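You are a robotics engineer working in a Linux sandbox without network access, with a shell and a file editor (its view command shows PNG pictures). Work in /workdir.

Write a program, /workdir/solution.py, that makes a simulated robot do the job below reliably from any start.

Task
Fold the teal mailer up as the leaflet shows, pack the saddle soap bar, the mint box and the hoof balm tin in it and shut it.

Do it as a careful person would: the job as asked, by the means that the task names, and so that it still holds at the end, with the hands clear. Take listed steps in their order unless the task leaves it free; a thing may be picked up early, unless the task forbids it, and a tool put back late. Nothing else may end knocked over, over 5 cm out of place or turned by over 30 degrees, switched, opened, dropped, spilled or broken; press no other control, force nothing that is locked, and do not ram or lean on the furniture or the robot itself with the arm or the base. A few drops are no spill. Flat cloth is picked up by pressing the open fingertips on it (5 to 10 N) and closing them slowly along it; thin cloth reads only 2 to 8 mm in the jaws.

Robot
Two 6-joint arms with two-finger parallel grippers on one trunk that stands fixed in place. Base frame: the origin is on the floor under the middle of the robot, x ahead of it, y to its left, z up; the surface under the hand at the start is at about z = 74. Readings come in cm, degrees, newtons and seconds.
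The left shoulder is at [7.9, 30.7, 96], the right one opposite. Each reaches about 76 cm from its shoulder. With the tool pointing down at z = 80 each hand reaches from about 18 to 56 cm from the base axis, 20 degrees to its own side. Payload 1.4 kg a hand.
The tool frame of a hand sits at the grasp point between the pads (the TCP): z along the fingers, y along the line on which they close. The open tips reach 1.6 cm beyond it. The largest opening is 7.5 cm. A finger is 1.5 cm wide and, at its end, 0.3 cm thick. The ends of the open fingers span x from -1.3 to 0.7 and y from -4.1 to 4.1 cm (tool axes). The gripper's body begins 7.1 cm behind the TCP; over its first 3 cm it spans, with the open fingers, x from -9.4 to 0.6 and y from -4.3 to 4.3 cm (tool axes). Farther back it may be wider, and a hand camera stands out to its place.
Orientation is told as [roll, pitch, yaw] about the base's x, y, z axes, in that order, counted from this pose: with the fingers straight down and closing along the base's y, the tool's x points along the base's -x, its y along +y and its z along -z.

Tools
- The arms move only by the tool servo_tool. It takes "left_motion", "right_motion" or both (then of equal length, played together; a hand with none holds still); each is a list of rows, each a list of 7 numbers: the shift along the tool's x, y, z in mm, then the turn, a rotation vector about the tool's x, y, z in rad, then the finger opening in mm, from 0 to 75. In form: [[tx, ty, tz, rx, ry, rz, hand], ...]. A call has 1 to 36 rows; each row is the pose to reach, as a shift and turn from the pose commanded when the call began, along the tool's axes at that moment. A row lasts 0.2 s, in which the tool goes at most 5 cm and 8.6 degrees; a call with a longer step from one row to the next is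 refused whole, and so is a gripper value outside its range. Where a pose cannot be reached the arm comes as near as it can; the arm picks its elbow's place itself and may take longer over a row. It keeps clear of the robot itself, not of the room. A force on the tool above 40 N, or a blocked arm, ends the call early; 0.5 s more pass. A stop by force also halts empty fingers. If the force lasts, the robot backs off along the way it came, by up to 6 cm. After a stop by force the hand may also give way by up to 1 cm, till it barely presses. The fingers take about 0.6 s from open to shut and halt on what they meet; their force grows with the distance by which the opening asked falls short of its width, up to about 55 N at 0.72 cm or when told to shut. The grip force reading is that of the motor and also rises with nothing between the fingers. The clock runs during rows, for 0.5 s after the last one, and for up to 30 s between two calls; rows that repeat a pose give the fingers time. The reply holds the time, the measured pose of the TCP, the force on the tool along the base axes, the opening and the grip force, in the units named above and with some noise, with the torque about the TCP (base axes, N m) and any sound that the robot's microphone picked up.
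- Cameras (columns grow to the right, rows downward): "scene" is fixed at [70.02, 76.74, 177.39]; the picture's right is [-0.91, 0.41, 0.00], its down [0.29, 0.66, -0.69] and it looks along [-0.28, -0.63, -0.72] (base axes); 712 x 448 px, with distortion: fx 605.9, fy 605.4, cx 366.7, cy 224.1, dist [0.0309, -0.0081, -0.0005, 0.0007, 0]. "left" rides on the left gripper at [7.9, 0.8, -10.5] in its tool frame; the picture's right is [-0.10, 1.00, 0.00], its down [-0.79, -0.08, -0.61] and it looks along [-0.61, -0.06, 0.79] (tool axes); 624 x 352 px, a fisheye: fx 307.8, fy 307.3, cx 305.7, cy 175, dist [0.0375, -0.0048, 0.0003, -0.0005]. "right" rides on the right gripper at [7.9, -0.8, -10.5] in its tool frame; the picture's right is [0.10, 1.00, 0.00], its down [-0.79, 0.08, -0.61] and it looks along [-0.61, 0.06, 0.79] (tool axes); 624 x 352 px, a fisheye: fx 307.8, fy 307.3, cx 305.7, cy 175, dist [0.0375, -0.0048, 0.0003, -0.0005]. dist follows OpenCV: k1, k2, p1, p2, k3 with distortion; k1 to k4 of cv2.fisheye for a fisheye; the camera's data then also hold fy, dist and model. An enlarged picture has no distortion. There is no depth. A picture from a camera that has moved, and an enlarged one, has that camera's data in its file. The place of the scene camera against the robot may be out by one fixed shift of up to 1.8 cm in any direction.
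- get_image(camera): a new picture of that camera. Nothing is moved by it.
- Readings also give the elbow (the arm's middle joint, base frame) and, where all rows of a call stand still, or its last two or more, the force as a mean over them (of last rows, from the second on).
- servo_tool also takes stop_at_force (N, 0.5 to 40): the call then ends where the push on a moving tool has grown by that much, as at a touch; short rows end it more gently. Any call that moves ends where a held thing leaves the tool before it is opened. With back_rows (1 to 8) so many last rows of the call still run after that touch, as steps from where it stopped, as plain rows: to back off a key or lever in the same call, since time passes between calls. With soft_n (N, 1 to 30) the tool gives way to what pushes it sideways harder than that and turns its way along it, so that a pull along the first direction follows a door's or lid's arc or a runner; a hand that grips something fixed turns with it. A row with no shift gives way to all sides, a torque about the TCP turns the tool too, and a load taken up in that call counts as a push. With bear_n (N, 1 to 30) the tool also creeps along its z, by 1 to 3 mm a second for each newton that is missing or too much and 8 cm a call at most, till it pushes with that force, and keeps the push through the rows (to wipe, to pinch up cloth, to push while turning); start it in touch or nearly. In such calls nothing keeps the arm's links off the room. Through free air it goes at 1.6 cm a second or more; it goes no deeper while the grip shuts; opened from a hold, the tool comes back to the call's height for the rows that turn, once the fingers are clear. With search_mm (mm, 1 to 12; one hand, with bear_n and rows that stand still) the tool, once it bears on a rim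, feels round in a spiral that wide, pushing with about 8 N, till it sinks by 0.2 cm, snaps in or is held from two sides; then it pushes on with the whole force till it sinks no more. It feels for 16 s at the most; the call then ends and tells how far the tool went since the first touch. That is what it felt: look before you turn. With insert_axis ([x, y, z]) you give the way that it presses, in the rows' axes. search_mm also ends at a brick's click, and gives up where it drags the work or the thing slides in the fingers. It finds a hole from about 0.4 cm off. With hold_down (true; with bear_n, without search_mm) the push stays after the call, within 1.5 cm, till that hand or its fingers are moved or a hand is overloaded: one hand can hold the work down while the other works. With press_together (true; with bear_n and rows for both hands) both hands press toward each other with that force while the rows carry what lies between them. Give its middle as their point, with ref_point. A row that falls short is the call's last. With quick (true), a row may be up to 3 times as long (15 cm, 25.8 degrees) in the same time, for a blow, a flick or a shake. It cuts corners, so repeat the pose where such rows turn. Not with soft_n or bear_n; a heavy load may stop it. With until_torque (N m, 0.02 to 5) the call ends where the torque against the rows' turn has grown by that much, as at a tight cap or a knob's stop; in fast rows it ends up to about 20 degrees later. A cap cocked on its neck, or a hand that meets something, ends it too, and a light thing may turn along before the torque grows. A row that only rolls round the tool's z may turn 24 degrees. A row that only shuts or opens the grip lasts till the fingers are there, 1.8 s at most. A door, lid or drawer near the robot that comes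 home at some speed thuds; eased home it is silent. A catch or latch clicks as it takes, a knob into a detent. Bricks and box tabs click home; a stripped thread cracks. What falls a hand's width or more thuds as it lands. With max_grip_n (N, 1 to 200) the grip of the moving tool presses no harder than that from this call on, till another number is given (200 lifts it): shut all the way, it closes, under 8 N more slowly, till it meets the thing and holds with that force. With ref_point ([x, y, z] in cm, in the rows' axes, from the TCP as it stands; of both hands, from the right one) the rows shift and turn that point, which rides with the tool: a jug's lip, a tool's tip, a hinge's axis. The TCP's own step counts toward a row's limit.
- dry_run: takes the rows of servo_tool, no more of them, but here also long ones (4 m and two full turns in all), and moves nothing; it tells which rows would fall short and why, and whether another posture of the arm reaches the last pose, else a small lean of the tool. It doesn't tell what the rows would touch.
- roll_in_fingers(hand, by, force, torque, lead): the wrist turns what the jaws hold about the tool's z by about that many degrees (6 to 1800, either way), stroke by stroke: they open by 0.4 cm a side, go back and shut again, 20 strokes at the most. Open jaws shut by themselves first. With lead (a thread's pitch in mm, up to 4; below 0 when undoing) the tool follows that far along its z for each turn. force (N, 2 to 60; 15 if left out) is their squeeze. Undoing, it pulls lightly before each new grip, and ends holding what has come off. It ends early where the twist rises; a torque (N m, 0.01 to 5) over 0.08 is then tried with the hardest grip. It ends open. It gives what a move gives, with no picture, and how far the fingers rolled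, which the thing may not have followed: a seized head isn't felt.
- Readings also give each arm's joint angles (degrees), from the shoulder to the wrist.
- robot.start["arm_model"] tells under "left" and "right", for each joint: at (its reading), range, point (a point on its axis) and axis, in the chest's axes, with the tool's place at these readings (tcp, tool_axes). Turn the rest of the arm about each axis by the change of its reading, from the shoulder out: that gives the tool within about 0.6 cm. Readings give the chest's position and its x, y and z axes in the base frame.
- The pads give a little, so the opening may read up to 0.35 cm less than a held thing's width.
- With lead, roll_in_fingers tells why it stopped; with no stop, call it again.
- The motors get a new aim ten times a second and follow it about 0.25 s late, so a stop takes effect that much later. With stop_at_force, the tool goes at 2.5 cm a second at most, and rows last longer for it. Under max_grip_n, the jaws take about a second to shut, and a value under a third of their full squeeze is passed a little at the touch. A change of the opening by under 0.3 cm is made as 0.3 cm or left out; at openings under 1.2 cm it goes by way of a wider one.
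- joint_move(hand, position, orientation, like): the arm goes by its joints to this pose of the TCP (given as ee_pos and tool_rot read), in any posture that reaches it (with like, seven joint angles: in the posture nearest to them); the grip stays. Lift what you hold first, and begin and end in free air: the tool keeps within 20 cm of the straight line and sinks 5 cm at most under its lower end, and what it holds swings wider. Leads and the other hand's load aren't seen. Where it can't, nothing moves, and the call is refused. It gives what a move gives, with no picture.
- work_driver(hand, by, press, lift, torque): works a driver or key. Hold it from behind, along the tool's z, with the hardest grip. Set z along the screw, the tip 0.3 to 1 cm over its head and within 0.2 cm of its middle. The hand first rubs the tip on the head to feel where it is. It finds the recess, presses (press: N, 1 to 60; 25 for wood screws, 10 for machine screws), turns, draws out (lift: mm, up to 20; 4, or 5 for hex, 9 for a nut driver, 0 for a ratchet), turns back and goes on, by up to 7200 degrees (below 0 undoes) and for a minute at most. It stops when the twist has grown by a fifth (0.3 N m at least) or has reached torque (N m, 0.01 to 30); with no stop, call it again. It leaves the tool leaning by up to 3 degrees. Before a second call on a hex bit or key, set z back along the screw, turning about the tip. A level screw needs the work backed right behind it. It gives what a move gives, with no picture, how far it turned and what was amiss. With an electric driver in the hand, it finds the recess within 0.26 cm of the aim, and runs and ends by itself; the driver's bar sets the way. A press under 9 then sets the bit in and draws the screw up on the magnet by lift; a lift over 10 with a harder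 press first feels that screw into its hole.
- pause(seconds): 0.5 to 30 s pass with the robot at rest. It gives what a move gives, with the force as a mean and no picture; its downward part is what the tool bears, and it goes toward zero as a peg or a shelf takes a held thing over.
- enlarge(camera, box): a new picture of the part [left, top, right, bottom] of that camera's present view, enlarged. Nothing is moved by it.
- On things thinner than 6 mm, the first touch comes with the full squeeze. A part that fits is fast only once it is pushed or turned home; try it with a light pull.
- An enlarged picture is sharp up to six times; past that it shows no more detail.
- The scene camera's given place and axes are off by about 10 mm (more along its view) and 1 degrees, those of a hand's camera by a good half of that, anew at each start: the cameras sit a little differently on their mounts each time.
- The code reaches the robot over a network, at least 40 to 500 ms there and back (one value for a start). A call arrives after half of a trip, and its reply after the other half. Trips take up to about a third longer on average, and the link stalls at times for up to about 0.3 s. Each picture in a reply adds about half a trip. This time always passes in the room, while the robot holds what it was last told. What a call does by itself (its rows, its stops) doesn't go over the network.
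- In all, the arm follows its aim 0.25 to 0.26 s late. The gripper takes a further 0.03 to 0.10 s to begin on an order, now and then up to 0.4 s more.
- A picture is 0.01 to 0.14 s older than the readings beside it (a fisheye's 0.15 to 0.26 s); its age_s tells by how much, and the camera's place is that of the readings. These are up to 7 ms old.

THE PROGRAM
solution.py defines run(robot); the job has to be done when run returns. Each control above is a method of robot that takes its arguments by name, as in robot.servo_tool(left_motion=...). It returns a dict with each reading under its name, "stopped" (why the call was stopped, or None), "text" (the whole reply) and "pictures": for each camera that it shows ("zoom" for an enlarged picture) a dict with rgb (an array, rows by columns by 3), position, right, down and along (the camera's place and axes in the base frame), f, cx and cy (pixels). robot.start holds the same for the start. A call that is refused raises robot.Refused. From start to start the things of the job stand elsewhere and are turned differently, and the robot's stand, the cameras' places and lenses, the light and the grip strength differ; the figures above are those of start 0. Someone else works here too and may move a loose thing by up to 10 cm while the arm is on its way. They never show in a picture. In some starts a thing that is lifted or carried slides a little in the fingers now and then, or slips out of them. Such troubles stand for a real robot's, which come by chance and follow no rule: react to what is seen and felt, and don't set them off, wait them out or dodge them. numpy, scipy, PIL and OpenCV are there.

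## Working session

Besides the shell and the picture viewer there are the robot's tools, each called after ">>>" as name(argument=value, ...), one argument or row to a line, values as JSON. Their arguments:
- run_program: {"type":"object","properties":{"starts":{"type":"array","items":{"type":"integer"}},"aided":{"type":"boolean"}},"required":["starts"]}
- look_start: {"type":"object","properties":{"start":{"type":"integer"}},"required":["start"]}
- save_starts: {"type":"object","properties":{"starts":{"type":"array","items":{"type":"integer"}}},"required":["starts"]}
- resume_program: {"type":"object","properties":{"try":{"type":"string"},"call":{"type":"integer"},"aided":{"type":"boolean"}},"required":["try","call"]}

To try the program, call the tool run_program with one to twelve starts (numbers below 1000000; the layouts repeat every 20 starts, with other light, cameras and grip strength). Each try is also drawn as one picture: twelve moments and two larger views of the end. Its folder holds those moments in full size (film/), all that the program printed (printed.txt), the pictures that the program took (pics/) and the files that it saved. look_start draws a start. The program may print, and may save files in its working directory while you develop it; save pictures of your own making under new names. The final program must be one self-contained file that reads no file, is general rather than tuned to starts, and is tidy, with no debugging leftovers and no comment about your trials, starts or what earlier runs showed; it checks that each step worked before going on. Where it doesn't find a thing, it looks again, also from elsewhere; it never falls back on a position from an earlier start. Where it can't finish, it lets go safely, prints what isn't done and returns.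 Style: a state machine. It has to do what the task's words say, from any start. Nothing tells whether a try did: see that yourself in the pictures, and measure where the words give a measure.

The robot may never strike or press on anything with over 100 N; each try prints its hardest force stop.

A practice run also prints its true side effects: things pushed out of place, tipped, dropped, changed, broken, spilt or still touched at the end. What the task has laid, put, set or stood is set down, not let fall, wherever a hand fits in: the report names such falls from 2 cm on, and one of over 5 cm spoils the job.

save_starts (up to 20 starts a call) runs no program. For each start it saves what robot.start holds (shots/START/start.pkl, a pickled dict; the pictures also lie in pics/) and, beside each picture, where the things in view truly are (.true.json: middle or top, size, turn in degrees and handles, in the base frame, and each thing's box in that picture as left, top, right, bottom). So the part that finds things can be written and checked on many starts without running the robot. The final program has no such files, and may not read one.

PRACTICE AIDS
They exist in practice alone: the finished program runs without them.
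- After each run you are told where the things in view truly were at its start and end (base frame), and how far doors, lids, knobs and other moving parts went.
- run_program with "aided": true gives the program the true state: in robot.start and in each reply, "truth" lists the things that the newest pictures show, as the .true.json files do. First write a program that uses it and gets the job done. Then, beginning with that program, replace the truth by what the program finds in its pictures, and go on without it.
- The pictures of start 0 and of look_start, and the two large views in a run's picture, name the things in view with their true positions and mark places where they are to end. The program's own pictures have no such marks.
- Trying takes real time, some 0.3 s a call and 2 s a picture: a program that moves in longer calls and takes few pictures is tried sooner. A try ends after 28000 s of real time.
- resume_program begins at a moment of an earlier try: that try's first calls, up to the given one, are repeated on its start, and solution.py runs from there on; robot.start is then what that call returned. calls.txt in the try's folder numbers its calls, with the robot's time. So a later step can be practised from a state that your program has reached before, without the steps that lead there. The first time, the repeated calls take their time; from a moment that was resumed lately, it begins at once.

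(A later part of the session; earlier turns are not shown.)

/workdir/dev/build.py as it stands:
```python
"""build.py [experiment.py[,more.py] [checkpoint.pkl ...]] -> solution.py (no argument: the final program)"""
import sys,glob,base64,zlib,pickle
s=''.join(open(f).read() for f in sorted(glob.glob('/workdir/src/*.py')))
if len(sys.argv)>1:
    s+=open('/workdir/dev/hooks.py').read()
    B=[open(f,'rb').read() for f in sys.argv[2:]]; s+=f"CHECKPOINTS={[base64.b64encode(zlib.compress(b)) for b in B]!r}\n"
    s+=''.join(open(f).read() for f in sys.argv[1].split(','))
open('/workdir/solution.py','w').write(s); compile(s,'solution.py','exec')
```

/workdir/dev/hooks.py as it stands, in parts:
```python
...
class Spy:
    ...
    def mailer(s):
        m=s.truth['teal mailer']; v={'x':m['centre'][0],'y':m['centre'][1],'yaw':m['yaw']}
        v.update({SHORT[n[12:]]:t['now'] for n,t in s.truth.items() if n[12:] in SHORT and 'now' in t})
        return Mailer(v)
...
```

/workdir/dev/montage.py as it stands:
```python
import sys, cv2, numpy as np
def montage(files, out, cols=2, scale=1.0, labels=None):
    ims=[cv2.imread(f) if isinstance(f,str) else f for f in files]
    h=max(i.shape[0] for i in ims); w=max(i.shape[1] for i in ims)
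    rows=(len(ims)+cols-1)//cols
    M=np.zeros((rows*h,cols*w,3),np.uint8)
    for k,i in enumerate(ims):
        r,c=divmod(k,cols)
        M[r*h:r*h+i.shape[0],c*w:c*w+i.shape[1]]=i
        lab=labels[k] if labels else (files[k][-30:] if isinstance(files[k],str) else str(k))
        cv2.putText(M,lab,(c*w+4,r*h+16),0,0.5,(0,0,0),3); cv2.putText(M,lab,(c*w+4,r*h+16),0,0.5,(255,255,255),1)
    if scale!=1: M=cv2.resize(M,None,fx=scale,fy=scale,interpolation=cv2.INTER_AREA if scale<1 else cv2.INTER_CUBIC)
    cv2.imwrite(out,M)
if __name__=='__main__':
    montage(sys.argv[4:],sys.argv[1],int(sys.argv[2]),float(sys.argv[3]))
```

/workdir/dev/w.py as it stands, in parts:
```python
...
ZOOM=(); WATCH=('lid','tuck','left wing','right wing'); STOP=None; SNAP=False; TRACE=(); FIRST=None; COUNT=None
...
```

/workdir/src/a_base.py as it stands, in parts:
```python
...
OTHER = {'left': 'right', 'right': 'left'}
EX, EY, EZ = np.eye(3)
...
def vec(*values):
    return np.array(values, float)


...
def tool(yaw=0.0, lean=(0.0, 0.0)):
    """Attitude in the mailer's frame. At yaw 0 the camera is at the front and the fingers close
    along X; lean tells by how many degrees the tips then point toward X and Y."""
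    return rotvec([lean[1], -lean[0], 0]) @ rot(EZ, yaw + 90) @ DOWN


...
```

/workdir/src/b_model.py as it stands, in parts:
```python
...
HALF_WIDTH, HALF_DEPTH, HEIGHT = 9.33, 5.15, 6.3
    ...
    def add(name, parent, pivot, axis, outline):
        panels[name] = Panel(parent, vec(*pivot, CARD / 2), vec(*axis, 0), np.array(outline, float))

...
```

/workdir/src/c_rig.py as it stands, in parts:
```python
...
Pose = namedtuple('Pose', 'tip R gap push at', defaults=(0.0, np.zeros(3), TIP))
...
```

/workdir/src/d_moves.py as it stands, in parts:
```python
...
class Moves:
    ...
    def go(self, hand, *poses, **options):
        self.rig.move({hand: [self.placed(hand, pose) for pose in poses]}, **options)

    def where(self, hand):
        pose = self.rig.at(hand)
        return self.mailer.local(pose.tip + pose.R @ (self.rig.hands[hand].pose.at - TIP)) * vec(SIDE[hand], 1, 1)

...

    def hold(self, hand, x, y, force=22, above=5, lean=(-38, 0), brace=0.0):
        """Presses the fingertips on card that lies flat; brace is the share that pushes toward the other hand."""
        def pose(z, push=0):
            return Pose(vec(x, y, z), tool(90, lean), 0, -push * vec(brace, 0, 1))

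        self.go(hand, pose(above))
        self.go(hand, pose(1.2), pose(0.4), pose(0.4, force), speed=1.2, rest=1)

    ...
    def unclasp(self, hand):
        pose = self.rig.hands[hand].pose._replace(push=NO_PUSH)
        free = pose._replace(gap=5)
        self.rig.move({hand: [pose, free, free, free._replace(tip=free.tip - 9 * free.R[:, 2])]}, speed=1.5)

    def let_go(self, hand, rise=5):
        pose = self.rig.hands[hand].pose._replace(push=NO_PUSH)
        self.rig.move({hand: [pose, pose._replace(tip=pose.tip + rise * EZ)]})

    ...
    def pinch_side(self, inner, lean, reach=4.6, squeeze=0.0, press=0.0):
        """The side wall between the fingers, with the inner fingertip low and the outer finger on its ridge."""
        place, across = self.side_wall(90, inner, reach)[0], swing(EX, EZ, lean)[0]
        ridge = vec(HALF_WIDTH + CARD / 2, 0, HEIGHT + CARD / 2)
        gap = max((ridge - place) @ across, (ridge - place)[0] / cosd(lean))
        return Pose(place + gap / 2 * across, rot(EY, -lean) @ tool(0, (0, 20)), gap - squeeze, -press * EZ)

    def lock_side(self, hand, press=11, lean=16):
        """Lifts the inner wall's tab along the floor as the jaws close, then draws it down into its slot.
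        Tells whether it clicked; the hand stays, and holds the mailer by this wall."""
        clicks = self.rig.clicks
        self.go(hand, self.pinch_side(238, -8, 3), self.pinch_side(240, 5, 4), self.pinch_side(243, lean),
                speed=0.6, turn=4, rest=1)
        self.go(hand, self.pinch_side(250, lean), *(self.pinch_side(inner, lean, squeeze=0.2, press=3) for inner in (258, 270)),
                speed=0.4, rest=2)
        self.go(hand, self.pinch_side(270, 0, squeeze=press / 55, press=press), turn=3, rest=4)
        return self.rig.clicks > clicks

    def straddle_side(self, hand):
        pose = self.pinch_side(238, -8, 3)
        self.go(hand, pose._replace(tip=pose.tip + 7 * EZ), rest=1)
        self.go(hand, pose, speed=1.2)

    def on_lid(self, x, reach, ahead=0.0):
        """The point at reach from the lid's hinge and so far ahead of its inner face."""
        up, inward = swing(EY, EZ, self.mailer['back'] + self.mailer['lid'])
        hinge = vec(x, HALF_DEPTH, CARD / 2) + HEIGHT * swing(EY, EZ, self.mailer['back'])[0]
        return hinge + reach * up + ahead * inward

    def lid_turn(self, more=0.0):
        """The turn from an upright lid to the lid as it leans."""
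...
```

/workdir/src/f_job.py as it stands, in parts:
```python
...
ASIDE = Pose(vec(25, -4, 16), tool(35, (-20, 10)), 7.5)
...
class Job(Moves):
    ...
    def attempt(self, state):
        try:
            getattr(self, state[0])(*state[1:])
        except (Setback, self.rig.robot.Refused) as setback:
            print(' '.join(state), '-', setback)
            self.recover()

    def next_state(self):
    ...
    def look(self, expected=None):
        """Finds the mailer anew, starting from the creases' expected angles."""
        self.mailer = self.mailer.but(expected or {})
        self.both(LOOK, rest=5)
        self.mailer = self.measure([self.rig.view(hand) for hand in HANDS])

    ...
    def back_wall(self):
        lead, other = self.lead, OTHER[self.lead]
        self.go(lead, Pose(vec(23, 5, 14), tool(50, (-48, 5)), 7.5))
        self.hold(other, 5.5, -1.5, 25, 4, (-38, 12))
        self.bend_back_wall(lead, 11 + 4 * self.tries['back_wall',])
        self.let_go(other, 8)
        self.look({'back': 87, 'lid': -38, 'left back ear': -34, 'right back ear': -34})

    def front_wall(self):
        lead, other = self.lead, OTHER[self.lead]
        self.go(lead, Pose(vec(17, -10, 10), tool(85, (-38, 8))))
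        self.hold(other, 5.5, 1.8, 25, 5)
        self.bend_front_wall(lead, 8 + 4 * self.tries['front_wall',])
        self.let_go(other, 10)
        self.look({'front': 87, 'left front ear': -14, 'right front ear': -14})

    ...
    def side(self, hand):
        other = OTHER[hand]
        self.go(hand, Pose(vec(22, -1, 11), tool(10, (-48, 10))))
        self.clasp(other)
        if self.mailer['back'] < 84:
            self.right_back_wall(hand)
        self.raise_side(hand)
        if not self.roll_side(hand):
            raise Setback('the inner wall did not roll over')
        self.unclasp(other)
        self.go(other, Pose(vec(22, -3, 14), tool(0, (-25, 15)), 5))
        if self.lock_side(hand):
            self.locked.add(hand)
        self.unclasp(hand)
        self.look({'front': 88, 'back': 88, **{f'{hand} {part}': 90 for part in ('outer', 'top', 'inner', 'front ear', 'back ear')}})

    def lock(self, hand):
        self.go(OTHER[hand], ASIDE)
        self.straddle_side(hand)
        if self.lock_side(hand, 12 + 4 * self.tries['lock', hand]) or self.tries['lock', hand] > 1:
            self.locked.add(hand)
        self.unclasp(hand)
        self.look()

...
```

>>> resume_program(
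  try="086_start14",
  call=132,
  aided=true,
)

```text
start 14: the program ran to its end; ended at 371 s after 20 calls; force stops 0; side effects: none; picture: runs/096_start14/film.png
truly, at the start (base frame, cm): teal mailer middle [25.6, 11.7, 74.1], turned -61.0 degrees; saddle soap bar middle [40.1, 39.2, 74.9], turned 44.0 degrees; teal mailer inside top [25.9, 11.9, 74.3], turned -61.0 degrees; mint box middle [56.0, 42.5, 74.8], turned -89.0 degrees; hoof balm tin middle [21.3, -24.8, 74.9], turned -38.0 degrees; teal mailer right outer wall middle [31.6, 0.7, 74.1], turned to -0.0 degrees (shut 90.0, open 0.0); teal mailer right front ear middle [23.9, -2.1, 74.1], turned to -0.0 degrees (shut 90.0, open 0.0); teal mailer right wall top middle [33.3, -2.3, 74.1], turned to -0.0 degrees (shut 90.0, open 0.0); teal mailer right inner wall middle [34.9, -5.3, 74.1], turned to -0.0 degrees (shut 90.0, open 0.0); teal mailer front wall middle [18.3, 7.7, 74.1], turned to 0.0 degrees (shut 90.0, open 0.0); teal mailer right back ear middle [38.1, 5.8, 74.1], turned to 0.0 degrees (shut 90.0, open 0.0); teal mailer left lid wing middle [34.8, 28.8, 74.1], turned to 0.0 degrees (shut 90.0, open 0.0); teal mailer back wall middle [32.8, 15.7, 74.1], turned to -0.0 degrees (shut 90.0, open 0.0); teal mailer left back ear middle [27.2, 25.5, 74.1], turned to 0.0 degrees (shut 90.0, open 0.0); teal mailer lid middle [39.9, 19.6, 74.1], turned to -0.0 degrees (shut 90.0, open 0.0); teal mailer right lid wing middle [45.0, 10.4, 74.1], turned to 0.0 degrees (shut 90.0, open 0.0)
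truly, at the end (base frame, cm): teal mailer middle [38.1, 1.2, 74.2], turned -89.0 degrees; saddle soap bar middle [40.1, 39.2, 74.9], turned 44.0 degrees; teal mailer inside top [38.5, 1.2, 74.3], turned -89.0 degrees; mint box middle [56.0, 42.5, 74.8], turned -89.0 degrees; hoof balm tin middle [21.3, -24.8, 74.9], turned -38.0 degrees; teal mailer right front ear middle [32.4, -10.1, 77.1], turned to -19.0 degrees (shut 90.0, open 0.0); teal mailer left front ear middle [35.0, 9.8, 77.2], turned to 99.0 degrees (shut 90.0, open 0.0); teal mailer right lid wing middle [48.5, -9.1, 83.8], turned to 10.0 degrees (shut 90.0, open 0.0); teal mailer left back ear middle [41.6, 10.3, 77.6], turned to 88.8 degrees (shut 90.0, open 0.0); teal mailer left lid wing middle [48.3, 11.9, 83.5], turned to 1.3 degrees (shut 90.0, open 0.0); teal mailer right wall top middle [38.4, -14.8, 74.2], turned to 0.1 degrees (shut 90.0, open 0.0); teal mailer right outer wall middle [38.3, -11.3, 74.2], turned to 0.0 degrees (shut 90.0, open 0.0); teal mailer left wall top middle [37.8, 17.2, 74.2], turned to 0.4 degrees (shut 90.0, open 0.0); teal mailer left outer wall middle [37.9, 13.7, 74.2], turned to 0.0 degrees (shut 90.0, open 0.0); teal mailer right inner wall middle [38.5, -18.2, 74.2], turned to 0.0 degrees (shut 90.0, open 0.0); teal mailer left inner wall middle [37.8, 20.6, 74.2], turned to 0.2 degrees (shut 90.0, open 0.0)
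truly, parts that move: teal mailer right outer wall turns from 90 (shut) to 0 (open) degrees: -0 at the start, -0 to -0 on the way, 0 at the end; teal mailer right front ear turns from 90 (shut) to 0 (open) degrees: -0 at the start, -19 to -0 on the way, -19 at the end; teal mailer right wall top turns from 90 (shut) to 0 (open) degrees: -0 at the start, -0 to 0.1 on the way, 0.1 at the end; teal mailer right inner wall turns from 90 (shut) to 0 (open) degrees: -0 at the start, -0 to -0 on the way, 0 at the end; teal mailer front wall turns from 90 (shut) to 0 (open) degrees: 0 at the start, 0 to 89.4 on the way, 88.7 at the end; teal mailer right back ear turns from 90 (shut) to 0 (open) degrees: 0 at the start, -29.2 to 0 on the way, -28.9 at the end; teal mailer left lid wing turns from 90 (shut) to 0 (open) degrees: 0 at the start, 0 to 1.3 on the way, 1.3 at the end; teal mailer back wall turns from 90 (shut) to 0 (open) degrees: -0 at the start, -0 to 85.3 on the way, 76.9 at the end
```

>>> resume_program(
  try="086_start14",
  call=251,
  aided=true,
)

```text
start 14: the program ran to its end; ended at 727 s after 31 calls; force stops 0; side effects: none; picture: runs/097_start14/film.png
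truly, at the start (base frame, cm): teal mailer middle [25.6, 11.7, 74.1], turned -61.0 degrees; saddle soap bar middle [40.1, 39.2, 74.9], turned 44.0 degrees; teal mailer inside top [25.9, 11.9, 74.3], turned -61.0 degrees; mint box middle [56.0, 42.5, 74.8], turned -89.0 degrees; hoof balm tin middle [21.3, -24.8, 74.9], turned -38.0 degrees; teal mailer right outer wall middle [31.6, 0.7, 74.1], turned to -0.0 degrees (shut 90.0, open 0.0); teal mailer right front ear middle [23.9, -2.1, 74.1], turned to -0.0 degrees (shut 90.0, open 0.0); teal mailer right wall top middle [33.3, -2.3, 74.1], turned to -0.0 degrees (shut 90.0, open 0.0); teal mailer right inner wall middle [34.9, -5.3, 74.1], turned to -0.0 degrees (shut 90.0, open 0.0); teal mailer front wall middle [18.3, 7.7, 74.1], turned to 0.0 degrees (shut 90.0, open 0.0); teal mailer right back ear middle [38.1, 5.8, 74.1], turned to 0.0 degrees (shut 90.0, open 0.0); teal mailer left lid wing middle [34.8, 28.8, 74.1], turned to 0.0 degrees (shut 90.0, open 0.0); teal mailer back wall middle [32.8, 15.7, 74.1], turned to -0.0 degrees (shut 90.0, open 0.0); teal mailer left back ear middle [27.2, 25.5, 74.1], turned to 0.0 degrees (shut 90.0, open 0.0); teal mailer lid middle [39.9, 19.6, 74.1], turned to -0.0 degrees (shut 90.0, open 0.0); teal mailer right lid wing middle [45.0, 10.4, 74.1], turned to 0.0 degrees (shut 90.0, open 0.0)
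truly, at the end (base frame, cm): teal mailer middle [39.3, 0.4, 74.1], turned -89.0 degrees; saddle soap bar middle [40.1, 39.2, 74.9], turned 44.0 degrees; teal mailer inside top [39.7, 0.4, 74.3], turned -89.0 degrees; mint box middle [56.0, 42.5, 74.8], turned -89.0 degrees; hoof balm tin middle [21.3, -24.8, 74.9], turned -38.0 degrees; teal mailer right wall top middle [39.5, -8.6, 80.5], turned to 80.6 degrees (shut 90.0, open 0.0); teal mailer left wall top middle [39.1, 9.5, 80.5], turned to 81.2 degrees (shut 90.0, open 0.0); teal mailer right lid wing middle [47.8, -9.8, 84.4], turned to 10.0 degrees (shut 90.0, open 0.0); teal mailer left lid wing middle [47.6, 11.1, 84.2], turned to 1.1 degrees (shut 90.0, open 0.0); teal mailer right outer wall middle [39.5, -8.9, 77.3], turned to 89.6 degrees (shut 90.0, open 0.0); teal mailer right inner wall middle [39.5, -8.2, 77.5], turned to 98.6 degrees (shut 90.0, open 0.0); teal mailer left outer wall middle [39.1, 9.8, 77.3], turned to 89.6 degrees (shut 90.0, open 0.0); teal mailer left inner wall middle [39.1, 9.1, 77.5], turned to 98.1 degrees (shut 90.0, open 0.0); teal mailer front wall middle [34.1, 0.3, 77.3], turned to 89.9 degrees (shut 90.0, open 0.0); teal mailer lid middle [47.8, 0.6, 84.2], turned to -40.5 degrees (shut 90.0, open 0.0); teal mailer back wall middle [44.5, 0.6, 77.3], turned to 89.1 degrees (shut 90.0, open 0.0)
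truly, parts that move: teal mailer right outer wall turns from 90 (shut) to 0 (open) degrees: -0 at the start, -0 to 90.7 on the way, 89.6 at the end; teal mailer right front ear turns from 90 (shut) to 0 (open) degrees: -0 at the start, -19.5 to 172 on the way, 89.5 at the end; teal mailer right wall top turns from 90 (shut) to 0 (open) degrees: -0 at the start, -0 to 98.3 on the way, 80.6 at the end; teal mailer right inner wall turns from 90 (shut) to 0 (open) degrees: -0 at the start, -0 to 105.2 on the way, 98.6 at the end; teal mailer front wall turns from 90 (shut) to 0 (open) degrees: 0 at the start, 0 to 92.7 on the way, 89.9 at the end; teal mailer right back ear turns from 90 (shut) to 0 (open) degrees: 0 at the start, -29.2 to 148 on the way, 89.5 at the end; teal mailer left lid wing turns from 90 (shut) to 0 (open) degrees: 0 at the start, 0 to 1.3 on the way, 1.1 at the end; teal mailer back wall turns from 90 (shut) to 0 (open) degrees: -0 at the start, -0 to 92.7 on the way, 89.1 at the end
```

>>> resume_program(
  try="086_start17",
  call=389,
  aided=true,
)

```text
start 17: the program ran to its end; ended at 1080 s after 17 calls; force stops 0; side effects: none; picture: runs/098_start17/film.png
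truly, at the start (base frame, cm): teal mailer middle [41.3, 3.2, 74.1], turned -95.0 degrees; saddle soap bar middle [66.3, 24.6, 74.9], turned -105.0 degrees; teal mailer inside top [41.7, 3.1, 74.3], turned -95.0 degrees; mint box middle [42.4, 34.7, 74.8], turned 145.0 degrees; hoof balm tin middle [41.2, -30.2, 74.9], turned -155.0 degrees; teal mailer right front ear middle [32.2, -7.3, 74.1], turned to -0.0 degrees (shut 90.0, open 0.0); teal mailer right outer wall middle [40.2, -9.3, 74.1], turned to -0.0 degrees (shut 90.0, open 0.0); teal mailer right wall top middle [39.9, -12.8, 74.1], turned to -0.0 degrees (shut 90.0, open 0.0); teal mailer right inner wall middle [39.6, -16.1, 74.1], turned to -0.0 degrees (shut 90.0, open 0.0); teal mailer front wall middle [33.1, 3.9, 74.1], turned to 0.0 degrees (shut 90.0, open 0.0); teal mailer right back ear middle [48.5, -8.7, 74.1], turned to 0.0 degrees (shut 90.0, open 0.0); teal mailer back wall middle [49.6, 2.5, 74.1], turned to -0.0 degrees (shut 90.0, open 0.0); teal mailer left front ear middle [34.1, 15.1, 74.1], turned to -0.0 degrees (shut 90.0, open 0.0); teal mailer right lid wing middle [56.8, -8.7, 74.1], turned to 0.0 degrees (shut 90.0, open 0.0); teal mailer left outer wall middle [42.4, 15.6, 74.1], turned to -0.0 degrees (shut 90.0, open 0.0); teal mailer lid middle [57.7, 1.8, 74.1], turned to -0.0 degrees (shut 90.0, open 0.0)
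truly, at the end (base frame, cm): teal mailer middle [41.5, -1.2, 74.1], turned -91.0 degrees; saddle soap bar middle [42.6, 3.8, 75.2], turned 176.0 degrees; teal mailer inside top [41.9, -1.2, 74.3], turned -91.0 degrees; mint box middle [42.4, -0.6, 75.1], turned 178.0 degrees; hoof balm tin middle [40.8, -5.0, 75.2], turned -68.0 degrees; teal mailer left lid wing middle [46.2, 6.6, 85.9], turned to 98.5 degrees (shut 90.0, open 0.0); teal mailer right lid wing middle [45.9, -9.4, 85.9], turned to 93.3 degrees (shut 90.0, open 0.0); teal mailer left wall top middle [41.7, 7.8, 80.5], turned to 80.5 degrees (shut 90.0, open 0.0); teal mailer right wall top middle [41.3, -10.2, 80.5], turned to 81.3 degrees (shut 90.0, open 0.0); teal mailer left outer wall middle [41.7, 8.1, 77.3], turned to 89.6 degrees (shut 90.0, open 0.0); teal mailer left inner wall middle [41.7, 7.4, 77.5], turned to 98.8 degrees (shut 90.0, open 0.0); teal mailer right outer wall middle [41.3, -10.6, 77.3], turned to 89.6 degrees (shut 90.0, open 0.0); teal mailer right inner wall middle [41.3, -9.8, 77.5], turned to 98.0 degrees (shut 90.0, open 0.0); teal mailer tuck flap middle [47.0, -1.3, 90.5], turned to 96.5 degrees (shut 90.0, open 0.0); teal mailer lid middle [48.2, -1.3, 85.2], turned to -17.0 degrees (shut 90.0, open 0.0); teal mailer front wall middle [36.3, -1.1, 77.3], turned to 89.9 degrees (shut 90.0, open 0.0)
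truly, parts that move: teal mailer right front ear turns from 90 (shut) to 0 (open) degrees: -0 at the start, -37.7 to 166 on the way, 89.5 at the end; teal mailer right outer wall turns from 90 (shut) to 0 (open) degrees: -0 at the start, -0 to 90.4 on the way, 89.6 at the end; teal mailer right wall top turns from 90 (shut) to 0 (open) degrees: -0 at the start, -0 to 99.2 on the way, 81.3 at the end; teal mailer right inner wall turns from 90 (shut) to 0 (open) degrees: -0 at the start, -0 to 105.1 on the way, 98 at the end; teal mailer front wall turns from 90 (shut) to 0 (open) degrees: 0 at the start, 0 to 149.4 on the way, 89.9 at the end; teal mailer right back ear turns from 90 (shut) to 0 (open) degrees: 0 at the start, -71.3 to 146 on the way, 89.4 at the end; teal mailer back wall turns from 90 (shut) to 0 (open) degrees: -0 at the start, -0.2 to 159 on the way, 89.1 at the end; teal mailer left front ear turns from 90 (shut) to 0 (open) degrees: -0 at the start, -37.7 to 168.9 on the way, 89.5 at the end
```

```bash
cd /workdir; for r in 096_start14 097_start14 098_start17; do echo == $r; cat runs/$r/log.txt | cut -c1-220; done; ls runs/098_start17/pics | head -30
```

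```text
== 096_start14
132 t315 ears left
  saw a0.80 M(38.7,0.7,-89) front=88 back=78 lid=-39 lfe=98 lbe=90 li=4 rfe=-18 rbe=-29 rw=10 ro=-4 rt=4 ri=4 | [ 0.17 -0.13  0.54] 
== 097_start14
251 t660 side left
    265 roll_side l tip=[19.9 -0.1  5.9] e=[-0.2 -0.1  0.2] dR=[ 0. -0. -0.] g=3.36
        M(38.8,1.2,74.2,-88) front=90 li=1 lt=1 lo=45 back=88 lfe=96
    267 roll_side l tip=[ 9.4 -0.3  7.8] e=[-0.2 -0.3  0. ] dR=[-0. -0. -0.] g=3.36
        M(38.8,1.2,74.1,-88) lt=11 li=8 front=90 lo=90 lfe=96 lbe=93
    269 roll_side l tip=[8.4 0.1 4.8] e=[0.  0.1 0.4] dR=[ 0. -0. -1.] g=2.08
        M(38.8,1.2,74.1,-88) lt=100 lo=90 li=40 lfe=95 lbe=93 front=90
    273 lock_side l tip=[8.  0.5 3.4] e=[-0.3  0.5  0.4] dR=[ 1. -1.  1.] g=3.84
        M(39.0,0.9,74.1,-88) li=52 lt=98 lo=89 lfe=91 lbe=91 front=90 back=88
    275 lock_side l tip=[8.3 0.7 3.2] e=[-1.3  0.7  1.1] dR=[ 2. -3. -0.] g=2.05
        M(39.2,0.5,74.1,-89) li=99 lt=73 lo=90 lfe=94 lbe=93 front=90 back=88
   ! 277 None ['heard: click']
    277 lock_side l tip=[8.2 0.7 2.8] e=[-0.8  0.7  1. ] dR=[ 2. -1. -0.] g=0.90
        M(39.3,0.4,74.4,-89) li=99 lo=90 lt=81 lfe=90 lbe=90 front=90 back=89
  saw a0.75 M(39.8,-0.1,-89) front=89 back=90 lid=-42 lfe=90 lbe=90 lo=90 lt=90 li=90 rfe=85 rbe=90 rw=9 ro=91 rt=91 ri=90 | [ 0.09 -0.04  0.72] lt+9 li-8 rt+10 ri-9
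== 098_start17
389 t1038 wing right
  saw a0.79 M(41.0,-0.8,-90) front=89 back=91 lid=-19 tuck=98 lfe=90 lbe=90 lw=99 lo=90 lt=90 li=90 rfe=90 rbe=90 rw=95 ro=90 rt=90 ri=90 | [ 0.14  0.03 -0.67] lt+10 li-9 rt+9 ri-8
446_right.json
446_right.png
463_left.json
463_left.png
464_right.json
464_right.png
```

```bash
cd /workdir; sed -n '/^212 /,/^313 /p' runs/086_start14/log.txt | cut -c1-260; echo; sed -n '/^222 /,/^323 /p' runs/086_start5/log.txt | cut -c1-260; ls runs/097_start14/pics
```

```text
212 t551 side right
   ! 235 stopped in row 7 (right hand): the held thing left the tool; the commanded pose is now the measured one ['stopped in row 7 (right hand): the held thing left the tool; the commanded pose is now the measured one']
  saw a0.76 M(39.3,0.4,-90) front=89 back=87 lid=-42 lfe=99 lbe=96 li=3 rfe=85 rbe=90 rw=9 ro=91 rt=91 ri=90 | [0.14 0.01 0.37] rt+12 ri-11
241 t631 lock right
   ! 246 None ['heard: click']
  saw a0.76 M(39.3,0.6,-89) front=88 back=89 lid=-42 lfe=97 lbe=96 li=3 rfe=85 rbe=90 rw=9 ro=91 rt=91 ri=90 | [ 0.11 -0.02  0.2 ] rt+10 ri-9
251 t660 side left
   ! 271 stopped in row 8 (left hand): the held thing left the tool; the commanded pose is now the measured one ['stopped in row 8 (left hand): the held thing left the tool; the commanded pose is now the measured one']
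  saw a0.77 M(39.7,-0.0,-89) front=89 back=90 lid=-42 lfe=90 lbe=90 lo=92 lt=90 li=90 rfe=85 rbe=90 rw=9 ro=91 rt=91 ri=90 | [ 0.1  -0.13  0.59] lt+20 li-19 rt+10 ri-9
277 t732 lock left
  saw a0.77 M(39.1,-0.1,-88) front=89 back=90 lid=-42 lfe=85 lbe=86 lo=53 lt=67 li=49 rfe=85 rbe=90 rw=9 ro=91 rt=91 ri=90 | [0.1  0.06 0.37] lt+12 li-13 rt+10 ri-9
287 t759 side left
   ! 308 stopped in row 8 (left hand): the held thing left the tool; the commanded pose is now the measured one ['stopped in row 8 (left hand): the held thing left the tool; the commanded pose is now the measured one']
  saw a0.79 M(38.5,-5.3,-91) front=88 back=90 lid=-43 lfe=84 lbe=93 lo=19 lt=5 li=87 rfe=85 rbe=90 rw=10 ro=91 rt=91 ri=90 | [ 0.03 -0.13  0.75] lt-33 li+31 rt+10 ri-9
313 t831 shift

222 t567 side right
   ! 245 stopped in row 7 (right hand): the held thing left the tool; the commanded pose is now the measured one ['stopped in row 7 (right hand): the held thing left the tool; the commanded pose is now the measured one']
  saw a0.76 M(38.5,0.6,-89) front=82 back=88 lid=-44 lfe=100 lbe=97 lt=-3 rfe=90 rbe=90 rw=9 ro=92 rt=91 ri=90 | [ 0.01 -0.15 -0.33] rt+15 ri-13
251 t646 lock right
   ! 256 stopped in row 8 (right hand): the held thing left the tool; the commanded pose is now the measured one ['stopped in row 8 (right hand): the held thing left the tool; the commanded pose is now the measured one']
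  saw a0.76 M(38.5,0.5,-88) front=82 back=88 lid=-44 lfe=99 lbe=96 lt=-3 rfe=90 rbe=90 rw=9 ro=92 rt=92 ri=49 | [-0.02 -0.19  0.02] rt+16 ri-54
262 t676 side right
   ! 278 None ['heard: click']
  saw a0.82 M(38.6,0.6,-87) front=90 back=90 lid=-45 lfe=101 lbe=97 rfe=91 rbe=90 rw=7 ro=92 rt=90 ri=90 | [-0.06 -0.    0.11] rt+8 ri-7
287 t748 lock right
  saw a0.81 M(38.6,0.7,-86) front=90 back=91 lid=-46 lfe=102 lbe=96 rfe=91 rbe=90 rw=7 ro=92 rt=90 ri=90 | [ 0.02 -0.07  0.1 ] rt+7 ri-6
297 t776 side left
   ! 317 stopped in row 7 (left hand): the held thing left the tool; the commanded pose is now the measured one ['stopped in row 7 (left hand): the held thing left the tool; the commanded pose is now the measured one']
   ! 319 None ['heard: click']
  saw a0.79 M(39.2,0.2,-86) front=89 back=90 lid=-45 lfe=90 lbe=90 lo=90 lt=90 li=90 rfe=91 rbe=90 rw=8 ro=92 rt=90 ri=90 | [ 0.03  0.05 -0.45] lt+10 li-9 rt+7 ri-6
323 t849 pack saddle soap bar
299_right.json
299_right.png
315_zoom.json
315_zoom.png
317_zoom.json
317_zoom.png
319_zoom.json
319_zoom.png
324_zoom.json
324_zoom.png
326_zoom.json
326_zoom.png
328_zoom.json
328_zoom.png
331_left.json
331_left.png
332_right.json
332_right.png
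```

```bash
cd /workdir; grep -l press_ridge dev/*.py runs/*/solution.py 2>/dev/null | head; ls runs/065_start7 | head -20; grep -n -A14 "def press_ridge" $(grep -l "def press_ridge" dev/*.py runs/*/*.py 2>/dev/null | head -1); cat runs/065_start7/log.txt | cut -c1-200 | head -30
```

```text
dev/g35.py
runs/065_start7/solution.py
runs/066_start7/solution.py
runs/067_start7/solution.py
runs/068_start7/solution.py
runs/069_start7/solution.py
runs/070_start7/solution.py
runs/071_start7/solution.py
runs/072_start7/solution.py
runs/073_start7/solution.py
calls.txt
film
film.png
log.txt
pics
printed.txt
solution.py
872:    def press_ridge(self, hand, force=22):
873-        """Presses a rolled side wall down from above, so that its tab clicks home."""
874-        def pose(z, gap=0, push=0):
875-            return Pose(vec(EAR_HINGE - 0.15, 0, z), tool(0, (0, 10)), gap, -push * EZ)
876-
877-        self.go(hand, pose(9), rest=1)
878-        self.go(hand, pose(7.2), pose(6.6), pose(6.6, push=force), speed=0.8, rest=3)
879-        self.go(hand, pose(6.6), pose(10), speed=1.5)
880-
881-    def on_lid(self, x, reach, ahead=0.0):
882-        """The point at reach from the lid's hinge and so far ahead of its inner face."""
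883-        up, inward = swing(EY, EZ, self.mailer['back'] + self.mailer['lid'])
884-        hinge = vec(x, HALF_DEPTH, CARD / 2) + HEIGHT * swing(EY, EZ, self.mailer['back'])[0]
885-        return hinge + reach * up + ahead * inward
886-
#196 t444  M(38.9,-0.9,-94) tilt0 front~90 back~89 lid~-41 lfe=90 lbe=90 lo=90 lt=77 li=102 rfe=90 rbe=89 rw=12 ro=90 rt=81 ri=98 ? front,back,lid,tuck
   ! 199 None ['heard: click']
#201 t455 pressed M(38.9,-0.9,-94) tilt0 front=90 back=89 lid=-41 lfe=90 lbe=89 lo=90 lt=95 li=84 rfe~90 rbe~89 rw=12 ro~90 rt=81 ri~98 ? 
   ! 208 stopped in row 1 (left hand): the force on the tool passed its limit at 40 N (the readings are from after the stop); the commanded pose is now the measured one []
               ~~~~~~~~~~~^^^^^^^^^
  File "solution.py", line 911, in clasp_lid
    return self.shut(hand)
           ~~~~~~~~~^^^^^^
  File "solution.py", line 620, in shut
    self.rig.move({hand: [self.rig.hands[hand].pose._replace(gap=0)]}, speed=4, rest=3)
    ~~~~~~~~~~~~~^^^^^^^^^^^^^^^^^^^^^^^^^^^^^^^^^^^^^^^^^^^^^^^^^^^^^^^^^^^^^^^^^^^^^^
  File "solution.py", line 525, in move
    self.play({hand: poses + poses[-1:] * rest for hand, poses in steps.items()}, **options)
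    ~~~~~~~~~^^^^^^^^^^^^^^^^^^^^^^^^^^^^^^^^^^^^^^^^^^^^^^^^^^^^^^^^^^^^^^^^^^^^^^^^^^^^^^^
  File "solution.py", line 533, in play
    aims = self.send(aims, options)
  File "solution.py", line 561, in send
    raise Setback(trouble)
<run_path>.Setback: stopped in row 1 (left hand): the force on the tool passed its limit at 40 N (the readings are from after the stop); the commanded pose is now the measured one
```

```bash
cd /workdir; python3 dev/montage.py view/a.png 3 0.6 runs/097_start14/pics/3{15,17,19,24,26,28}_zoom.png
```

```text
(no output)
```

View /workdir/view/a.png

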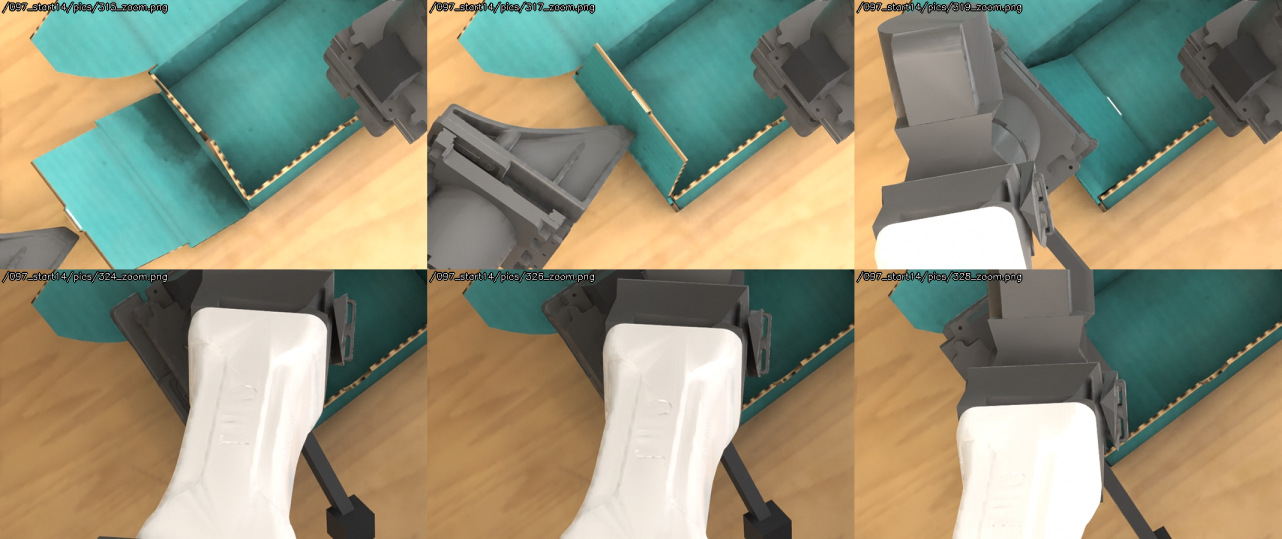

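```bash
cd /workdir; python3 - <<'E'
p='src/d_moves.py'; s=open(p).read()
a=s.index("    def lock_side("); b=s.index("    def on_lid(")
s=s[:a]+'''    def lock_side(self, hand, press=11, lean=16):
        """Lifts the inner wall's tab along the floor as the jaws close, then draws it down into its slot."""
        self.go(hand, self.pinch_side(238, -8, 3), self.pinch_side(240, 5, 4), self.pinch_side(243, lean),
                speed=0.6, turn=4, rest=1)
        self.go(hand, self.pinch_side(250, lean), *(self.pinch_side(inner, lean, squeeze=0.2, press=3) for inner in (258, 270)),
                speed=0.4, rest=2)
        self.go(hand, self.pinch_side(270, 0, squeeze=press / 55, press=press), turn=3, rest=4)

    def press_ridge(self, hand):
        """Presses on a rolled side wall, harder step by step, till its tab clicks home."""
        def pose(z, push=0):
            return Pose(vec(8.6, 0, HEIGHT + z), tool(90, (4, 10)), 0, -push * EZ)

        clicks = self.rig.clicks
        self.go(hand, pose(5), rest=1)
        self.go(hand, pose(1), pose(0.3), speed=0.8)
        for push in (6, 12, 17, 22):
            self.go(hand, pose(0.3, push), speed=0.8, rest=3)
            if self.rig.clicks > clicks or self.where(hand)[2] < HEIGHT - 1.2:
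                break
        self.let_go(hand)

'''+s[b:]
s=s.replace("def hold(self, hand, x, y, force=22,","def hold(self, hand, x, y, force=22,")
open(p,'w').write(s)
p='src/f_job.py'; s=open(p).read()
s=s.replace("""        other = OTHER[hand]
        self.go(hand, Pose(vec(22, -1, 11), tool(10, (-48, 10))))""","""        other, clicks = OTHER[hand], self.rig.clicks
        self.go(hand, Pose(vec(22, -1, 11), tool(10, (-48, 10))))""")
s=s.replace("""        if self.lock_side(hand):
            self.locked.add(hand)
        self.unclasp(hand)""","""        self.lock_side(hand)
        if self.rig.clicks > clicks:
            self.locked.add(hand)
        self.unclasp(hand)""")
s=s.replace("""        self.go(OTHER[hand], ASIDE)
        self.straddle_side(hand)
        if self.lock_side(hand, 12 + 4 * self.tries['lock', hand]) or self.tries['lock', hand] > 1:
            self.locked.add(hand)
        self.unclasp(hand)
        self.look()""","""        clicks = self.rig.clicks
        self.go(OTHER[hand], ASIDE)
        self.press_ridge(hand)
        if self.rig.clicks > clicks or self.tries['lock', hand] > 1:
            self.locked.add(hand)
        self.look()""")
s=s.replace("self.hold(other, 5.5, -1.5, 25, 4, (-38, 12))","self.hold(other, 5.5, -1.5, 22, 4, (-38, 12))").replace("self.hold(other, 5.5, 1.8, 25, 5)","self.hold(other, 5.5, 1.8, 22, 5)")
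open(p,'w').write(s)
E
cat > dev/o.py <<'E'
COUNT=1
def FIRST(job):
    global TRACE,SNAP,ZOOM,WATCH,COUNT
    if job.mailer['right wing']>70: job.tries['wing','right']=1
    st=job.next_state()[0]
    if st=='side':
        TRACE=('press_ridge',); SNAP='z'; ZOOM=((-8,0,4),9); WATCH=('front','back','left outer','left top','left inner')
        job.attempt(('side','left')); job.done=0; job.locked.discard('left')
    if st=='close': TRACE=('take_lid','lower_lid','press_lid'); SNAP='z'; ZOOM=((0,0,7),12); WATCH=('front','back','lid','tuck','left wing','right wing')
    if st=='front_wall': TRACE=('bend_front_wall','hold'); SNAP='z'; ZOOM=((0,-5,3),12); WATCH=('front','back')
E
python3 dev/build.py dev/w.py,dev/o.py runs/086_start14/ck_251.pkl runs/086_start17/ck_389.pkl runs/086_start5/ck_147.pkl
```

```text
(no output)
```

>>> resume_program(
  try="086_start17",
  call=389,
  aided=true,
)

```text
start 17: the program ran to its end; ended at 1083 s after 24 calls; force stops 0; side effects: none; picture: runs/099_start17/film.png
truly, at the start (base frame, cm): teal mailer middle [41.3, 3.2, 74.1], turned -95.0 degrees; saddle soap bar middle [66.3, 24.6, 74.9], turned -105.0 degrees; teal mailer inside top [41.7, 3.1, 74.3], turned -95.0 degrees; mint box middle [42.4, 34.7, 74.8], turned 145.0 degrees; hoof balm tin middle [41.2, -30.2, 74.9], turned -155.0 degrees; teal mailer right front ear middle [32.2, -7.3, 74.1], turned to -0.0 degrees (shut 90.0, open 0.0); teal mailer right outer wall middle [40.2, -9.3, 74.1], turned to -0.0 degrees (shut 90.0, open 0.0); teal mailer right wall top middle [39.9, -12.8, 74.1], turned to -0.0 degrees (shut 90.0, open 0.0); teal mailer right inner wall middle [39.6, -16.1, 74.1], turned to -0.0 degrees (shut 90.0, open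 0.0); teal mailer front wall middle [33.1, 3.9, 74.1], turned to 0.0 degrees (shut 90.0, open 0.0); teal mailer right back ear middle [48.5, -8.7, 74.1], turned to 0.0 degrees (shut 90.0, open 0.0); teal mailer back wall middle [49.6, 2.5, 74.1], turned to -0.0 degrees (shut 90.0, open 0.0); teal mailer left front ear middle [34.1, 15.1, 74.1], turned to -0.0 degrees (shut 90.0, open 0.0); teal mailer right lid wing middle [56.8, -8.7, 74.1], turned to 0.0 degrees (shut 90.0, open 0.0); teal mailer left outer wall middle [42.4, 15.6, 74.1], turned to -0.0 degrees (shut 90.0, open 0.0); teal mailer lid middle [57.7, 1.8, 74.1], turned to -0.0 degrees (shut 90.0, open 0.0)
truly, at the end (base frame, cm): teal mailer middle [41.7, -1.2, 74.1], turned -91.0 degrees; saddle soap bar middle [42.7, 3.5, 75.2], turned 177.0 degrees; mint box middle [42.5, -0.7, 75.1], turned 177.0 degrees; hoof balm tin middle [40.8, -5.2, 75.2], turned -68.0 degrees; teal mailer right lid wing middle [41.3, -9.5, 82.1], turned to 88.1 degrees (shut 90.0, open 0.0); teal mailer left lid wing middle [41.7, 6.6, 82.1], turned to 98.5 degrees (shut 90.0, open 0.0); teal mailer left wall top middle [41.9, 7.8, 80.5], turned to 80.5 degrees (shut 90.0, open 0.0); teal mailer right wall top middle [41.5, -10.3, 80.5], turned to 84.1 degrees (shut 90.0, open 0.0); teal mailer tuck flap middle [37.7, -1.2, 84.8], turned to 96.3 degrees (shut 90.0, open 0.0); teal mailer left outer wall middle [41.9, 8.1, 77.3], turned to 89.6 degrees (shut 90.0, open 0.0); teal mailer left inner wall middle [41.9, 7.4, 77.5], turned to 98.7 degrees (shut 90.0, open 0.0); teal mailer right outer wall middle [41.5, -10.6, 77.3], turned to 89.6 degrees (shut 90.0, open 0.0); teal mailer right inner wall middle [41.6,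 -9.9, 77.5], turned to 95.2 degrees (shut 90.0, open 0.0); teal mailer lid middle [43.0, -1.3, 83.8], turned to 47.0 degrees (shut 90.0, open 0.0); teal mailer front wall middle [36.6, -1.1, 77.3], turned to 90.1 degrees (shut 90.0, open 0.0); teal mailer back wall middle [46.8, -1.3, 77.3], turned to 91.0 degrees (shut 90.0, open 0.0)
truly, parts that move: teal mailer right front ear turns from 90 (shut) to 0 (open) degrees: -0 at the start, -0 to -0 on the way, -0 at the end; teal mailer right outer wall turns from 90 (shut) to 0 (open) degrees: -0 at the start, -0 to 89.6 on the way, 89.6 at the end; teal mailer right wall top turns from 90 (shut) to 0 (open) degrees: -0 at the start, -0 to 84.1 on the way, 84.1 at the end; teal mailer right inner wall turns from 90 (shut) to 0 (open) degrees: -0 at the start, -0 to 98 on the way, 95.2 at the end; teal mailer front wall turns from 90 (shut) to 0 (open) degrees: 0 at the start, 0 to 90.7 on the way, 90.1 at the end; teal mailer right back ear turns from 90 (shut) to 0 (open) degrees: 0 at the start, 0 to 0 on the way, 0 at the end; teal mailer back wall turns from 90 (shut) to 0 (open) degrees: -0 at the start, -0 to 91.2 on the way, 91 at the end; teal mailer left front ear turns from 90 (shut) to 0 (open) degrees: -0 at the start, -0 to -0 on the way, -0 at the end
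```

>>> resume_program(
  try="086_start14",
  call=251,
  aided=true,
)

```text
start 14: the program ran to its end; ended at 751 s after 44 calls; force stops 0; side effects: none; picture: runs/100_start14/film.png
truly, at the start (base frame, cm): teal mailer middle [25.6, 11.7, 74.1], turned -61.0 degrees; saddle soap bar middle [40.1, 39.2, 74.9], turned 44.0 degrees; teal mailer inside top [25.9, 11.9, 74.3], turned -61.0 degrees; mint box middle [56.0, 42.5, 74.8], turned -89.0 degrees; hoof balm tin middle [21.3, -24.8, 74.9], turned -38.0 degrees; teal mailer right outer wall middle [31.6, 0.7, 74.1], turned to -0.0 degrees (shut 90.0, open 0.0); teal mailer right front ear middle [23.9, -2.1, 74.1], turned to -0.0 degrees (shut 90.0, open 0.0); teal mailer right wall top middle [33.3, -2.3, 74.1], turned to -0.0 degrees (shut 90.0, open 0.0); teal mailer right inner wall middle [34.9, -5.3, 74.1], turned to -0.0 degrees (shut 90.0, open 0.0); teal mailer front wall middle [18.3, 7.7, 74.1], turned to 0.0 degrees (shut 90.0, open 0.0); teal mailer right back ear middle [38.1, 5.8, 74.1], turned to 0.0 degrees (shut 90.0, open 0.0); teal mailer left lid wing middle [34.8, 28.8, 74.1], turned to 0.0 degrees (shut 90.0, open 0.0); teal mailer back wall middle [32.8, 15.7, 74.1], turned to -0.0 degrees (shut 90.0, open 0.0); teal mailer left back ear middle [27.2, 25.5, 74.1], turned to 0.0 degrees (shut 90.0, open 0.0); teal mailer lid middle [39.9, 19.6, 74.1], turned to -0.0 degrees (shut 90.0, open 0.0); teal mailer right lid wing middle [45.0, 10.4, 74.1], turned to 0.0 degrees (shut 90.0, open 0.0)
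truly, at the end (base frame, cm): teal mailer middle [39.2, 0.6, 74.2], turned -88.0 degrees; saddle soap bar middle [40.1, 39.2, 74.9], turned 44.0 degrees; teal mailer inside top [39.6, 0.6, 74.3], turned -88.0 degrees; mint box middle [56.0, 42.5, 74.8], turned -89.0 degrees; hoof balm tin middle [21.3, -24.8, 74.9], turned -38.0 degrees; teal mailer right wall top middle [39.4, -8.5, 80.5], turned to 80.6 degrees (shut 90.0, open 0.0); teal mailer left wall top middle [38.9, 9.6, 80.4], turned to 95.0 degrees (shut 90.0, open 0.0); teal mailer right lid wing middle [47.7, -9.7, 84.5], turned to 9.9 degrees (shut 90.0, open 0.0); teal mailer left lid wing middle [47.4, 11.3, 84.2], turned to 1.1 degrees (shut 90.0, open 0.0); teal mailer right outer wall middle [39.4, -8.8, 77.3], turned to 89.6 degrees (shut 90.0, open 0.0); teal mailer right inner wall middle [39.4, -8.1, 77.5], turned to 98.6 degrees (shut 90.0, open 0.0); teal mailer left outer wall middle [38.9, 9.9, 77.3], turned to 89.6 degrees (shut 90.0, open 0.0); teal mailer left inner wall middle [39.0, 9.2, 77.3], turned to 84.3 degrees (shut 90.0, open 0.0); teal mailer left back ear middle [41.9, 9.7, 77.2], turned to 89.4 degrees (shut 90.0, open 0.0); teal mailer front wall middle [34.0, 0.4, 77.3], turned to 89.8 degrees (shut 90.0, open 0.0); teal mailer lid middle [47.7, 0.8, 84.2], turned to -40.5 degrees (shut 90.0, open 0.0)
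truly, parts that move: teal mailer right outer wall turns from 90 (shut) to 0 (open) degrees: -0 at the start, -0 to 89.6 on the way, 89.6 at the end; teal mailer right front ear turns from 90 (shut) to 0 (open) degrees: -0 at the start, -0 to -0 on the way, -0 at the end; teal mailer right wall top turns from 90 (shut) to 0 (open) degrees: -0 at the start, -0 to 80.6 on the way, 80.6 at the end; teal mailer right inner wall turns from 90 (shut) to 0 (open) degrees: -0 at the start, -0 to 98.6 on the way, 98.6 at the end; teal mailer front wall turns from 90 (shut) to 0 (open) degrees: 0 at the start, 0 to 89.8 on the way, 89.8 at the end; teal mailer right back ear turns from 90 (shut) to 0 (open) degrees: 0 at the start, 0 to 89.5 on the way, 89.5 at the end; teal mailer left lid wing turns from 90 (shut) to 0 (open) degrees: 0 at the start, 0 to 1.1 on the way, 1.1 at the end; teal mailer back wall turns from 90 (shut) to 0 (open) degrees: -0 at the start, -0 to 89.3 on the way, 89.3 at the end
```

>>> resume_program(
  try="086_start5",
  call=147,
  aided=true,
)

```text
start 5: the program ran to its end; ended at 351 s after 11 calls; force stops 1, the hardest at 40 N; side effects: none; picture: runs/101_start5/film.png
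truly, at the start (base frame, cm): teal mailer middle [28.3, 13.3, 74.1], turned -108.0 degrees; saddle soap bar middle [25.3, 42.3, 74.9], turned 120.0 degrees; teal mailer inside top [28.7, 13.2, 74.3], turned -108.0 degrees; mint box middle [46.2, 44.2, 74.8], turned 177.0 degrees; hoof balm tin middle [38.7, -12.9, 74.9], turned -73.0 degrees; teal mailer right outer wall middle [24.4, 1.4, 74.1], turned to -0.0 degrees (shut 90.0, open 0.0); teal mailer left front ear middle [24.1, 26.5, 74.1], turned to -0.0 degrees (shut 90.0, open 0.0); teal mailer right wall top middle [23.3, -1.9, 74.1], turned to -0.0 degrees (shut 90.0, open 0.0); teal mailer right back ear middle [32.6, 0.0, 74.1], turned to 0.0 degrees (shut 90.0, open 0.0); teal mailer right inner wall middle [22.3, -5.1, 74.1], turned to -0.0 degrees (shut 90.0, open 0.0); teal mailer left wall top middle [33.4, 28.5, 74.1], turned to -0.0 degrees (shut 90.0, open 0.0); teal mailer left outer wall middle [32.3, 25.2, 74.1], turned to -0.0 degrees (shut 90.0, open 0.0); teal mailer left inner wall middle [34.4, 31.7, 74.1], turned to -0.0 degrees (shut 90.0, open 0.0); teal mailer right front ear middle [17.1, 5.2, 74.1], turned to -0.0 degrees (shut 90.0, open 0.0); teal mailer right lid wing middle [40.6, -1.9, 74.1], turned to 0.0 degrees (shut 90.0, open 0.0); teal mailer back wall middle [36.2, 10.7, 74.1], turned to -0.0 degrees (shut 90.0, open 0.0)
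truly, at the end (base frame, cm): teal mailer middle [38.3, 0.3, 74.1], turned -91.0 degrees; saddle soap bar middle [25.3, 42.3, 74.9], turned 120.0 degrees; teal mailer inside top [38.7, 0.3, 74.3], turned -91.0 degrees; mint box middle [46.2, 44.2, 74.8], turned 177.0 degrees; hoof balm tin middle [51.1, -29.3, 74.9], turned -99.0 degrees; teal mailer right lid wing middle [46.5, -10.3, 84.4], turned to 8.7 degrees (shut 90.0, open 0.0); teal mailer left lid wing middle [47.2, 10.6, 84.2], turned to 1.2 degrees (shut 90.0, open 0.0); teal mailer right front ear middle [30.0, -10.7, 75.2], turned to 0.0 degrees (shut 90.0, open 0.0); teal mailer left front ear middle [30.6, 11.8, 75.2], turned to 1.3 degrees (shut 90.0, open 0.0); teal mailer right wall top middle [37.9, -15.7, 74.2], turned to 0.6 degrees (shut 90.0, open 0.0); teal mailer right outer wall middle [38.0, -12.2, 74.1], turned to -0.0 degrees (shut 90.0, open 0.0); teal mailer right back ear middle [44.6, -10.7, 77.1], turned to -35.6 degrees (shut 90.0, open 0.0); teal mailer right inner wall middle [37.8, -19.1, 74.2], turned to -0.0 degrees (shut 90.0, open 0.0); teal mailer left wall top middle [38.6, 16.3, 74.2], turned to 0.4 degrees (shut 90.0, open 0.0); teal mailer left outer wall middle [38.5, 12.8, 74.2], turned to 0.0 degrees (shut 90.0, open 0.0); teal mailer left inner wall middle [38.7, 19.7, 74.2], turned to 0.2 degrees (shut 90.0, open 0.0)
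truly, parts that move: teal mailer right outer wall turns from 90 (shut) to 0 (open) degrees: -0 at the start, -0 to -0 on the way, -0 at the end; teal mailer left front ear turns from 90 (shut) to 0 (open) degrees: -0 at the start, -0 to 1.3 on the way, 1.3 at the end; teal mailer right wall top turns from 90 (shut) to 0 (open) degrees: -0 at the start, -0 to 0.6 on the way, 0.6 at the end; teal mailer right back ear turns from 90 (shut) to 0 (open) degrees: 0 at the start, -35.6 to 0 on the way, -35.6 at the end; teal mailer right inner wall turns from 90 (shut) to 0 (open) degrees: -0 at the start, -0 to -0 on the way, -0 at the end; teal mailer left wall top turns from 90 (shut) to 0 (open) degrees: -0 at the start, -0 to 0.4 on the way, 0.4 at the end; teal mailer left outer wall turns from 90 (shut) to 0 (open) degrees: -0 at the start, -0 to -0 on the way, 0 at the end; teal mailer left inner wall turns from 90 (shut) to 0 (open) degrees: -0 at the start, -0 to 0.2 on the way, 0.2 at the end
```

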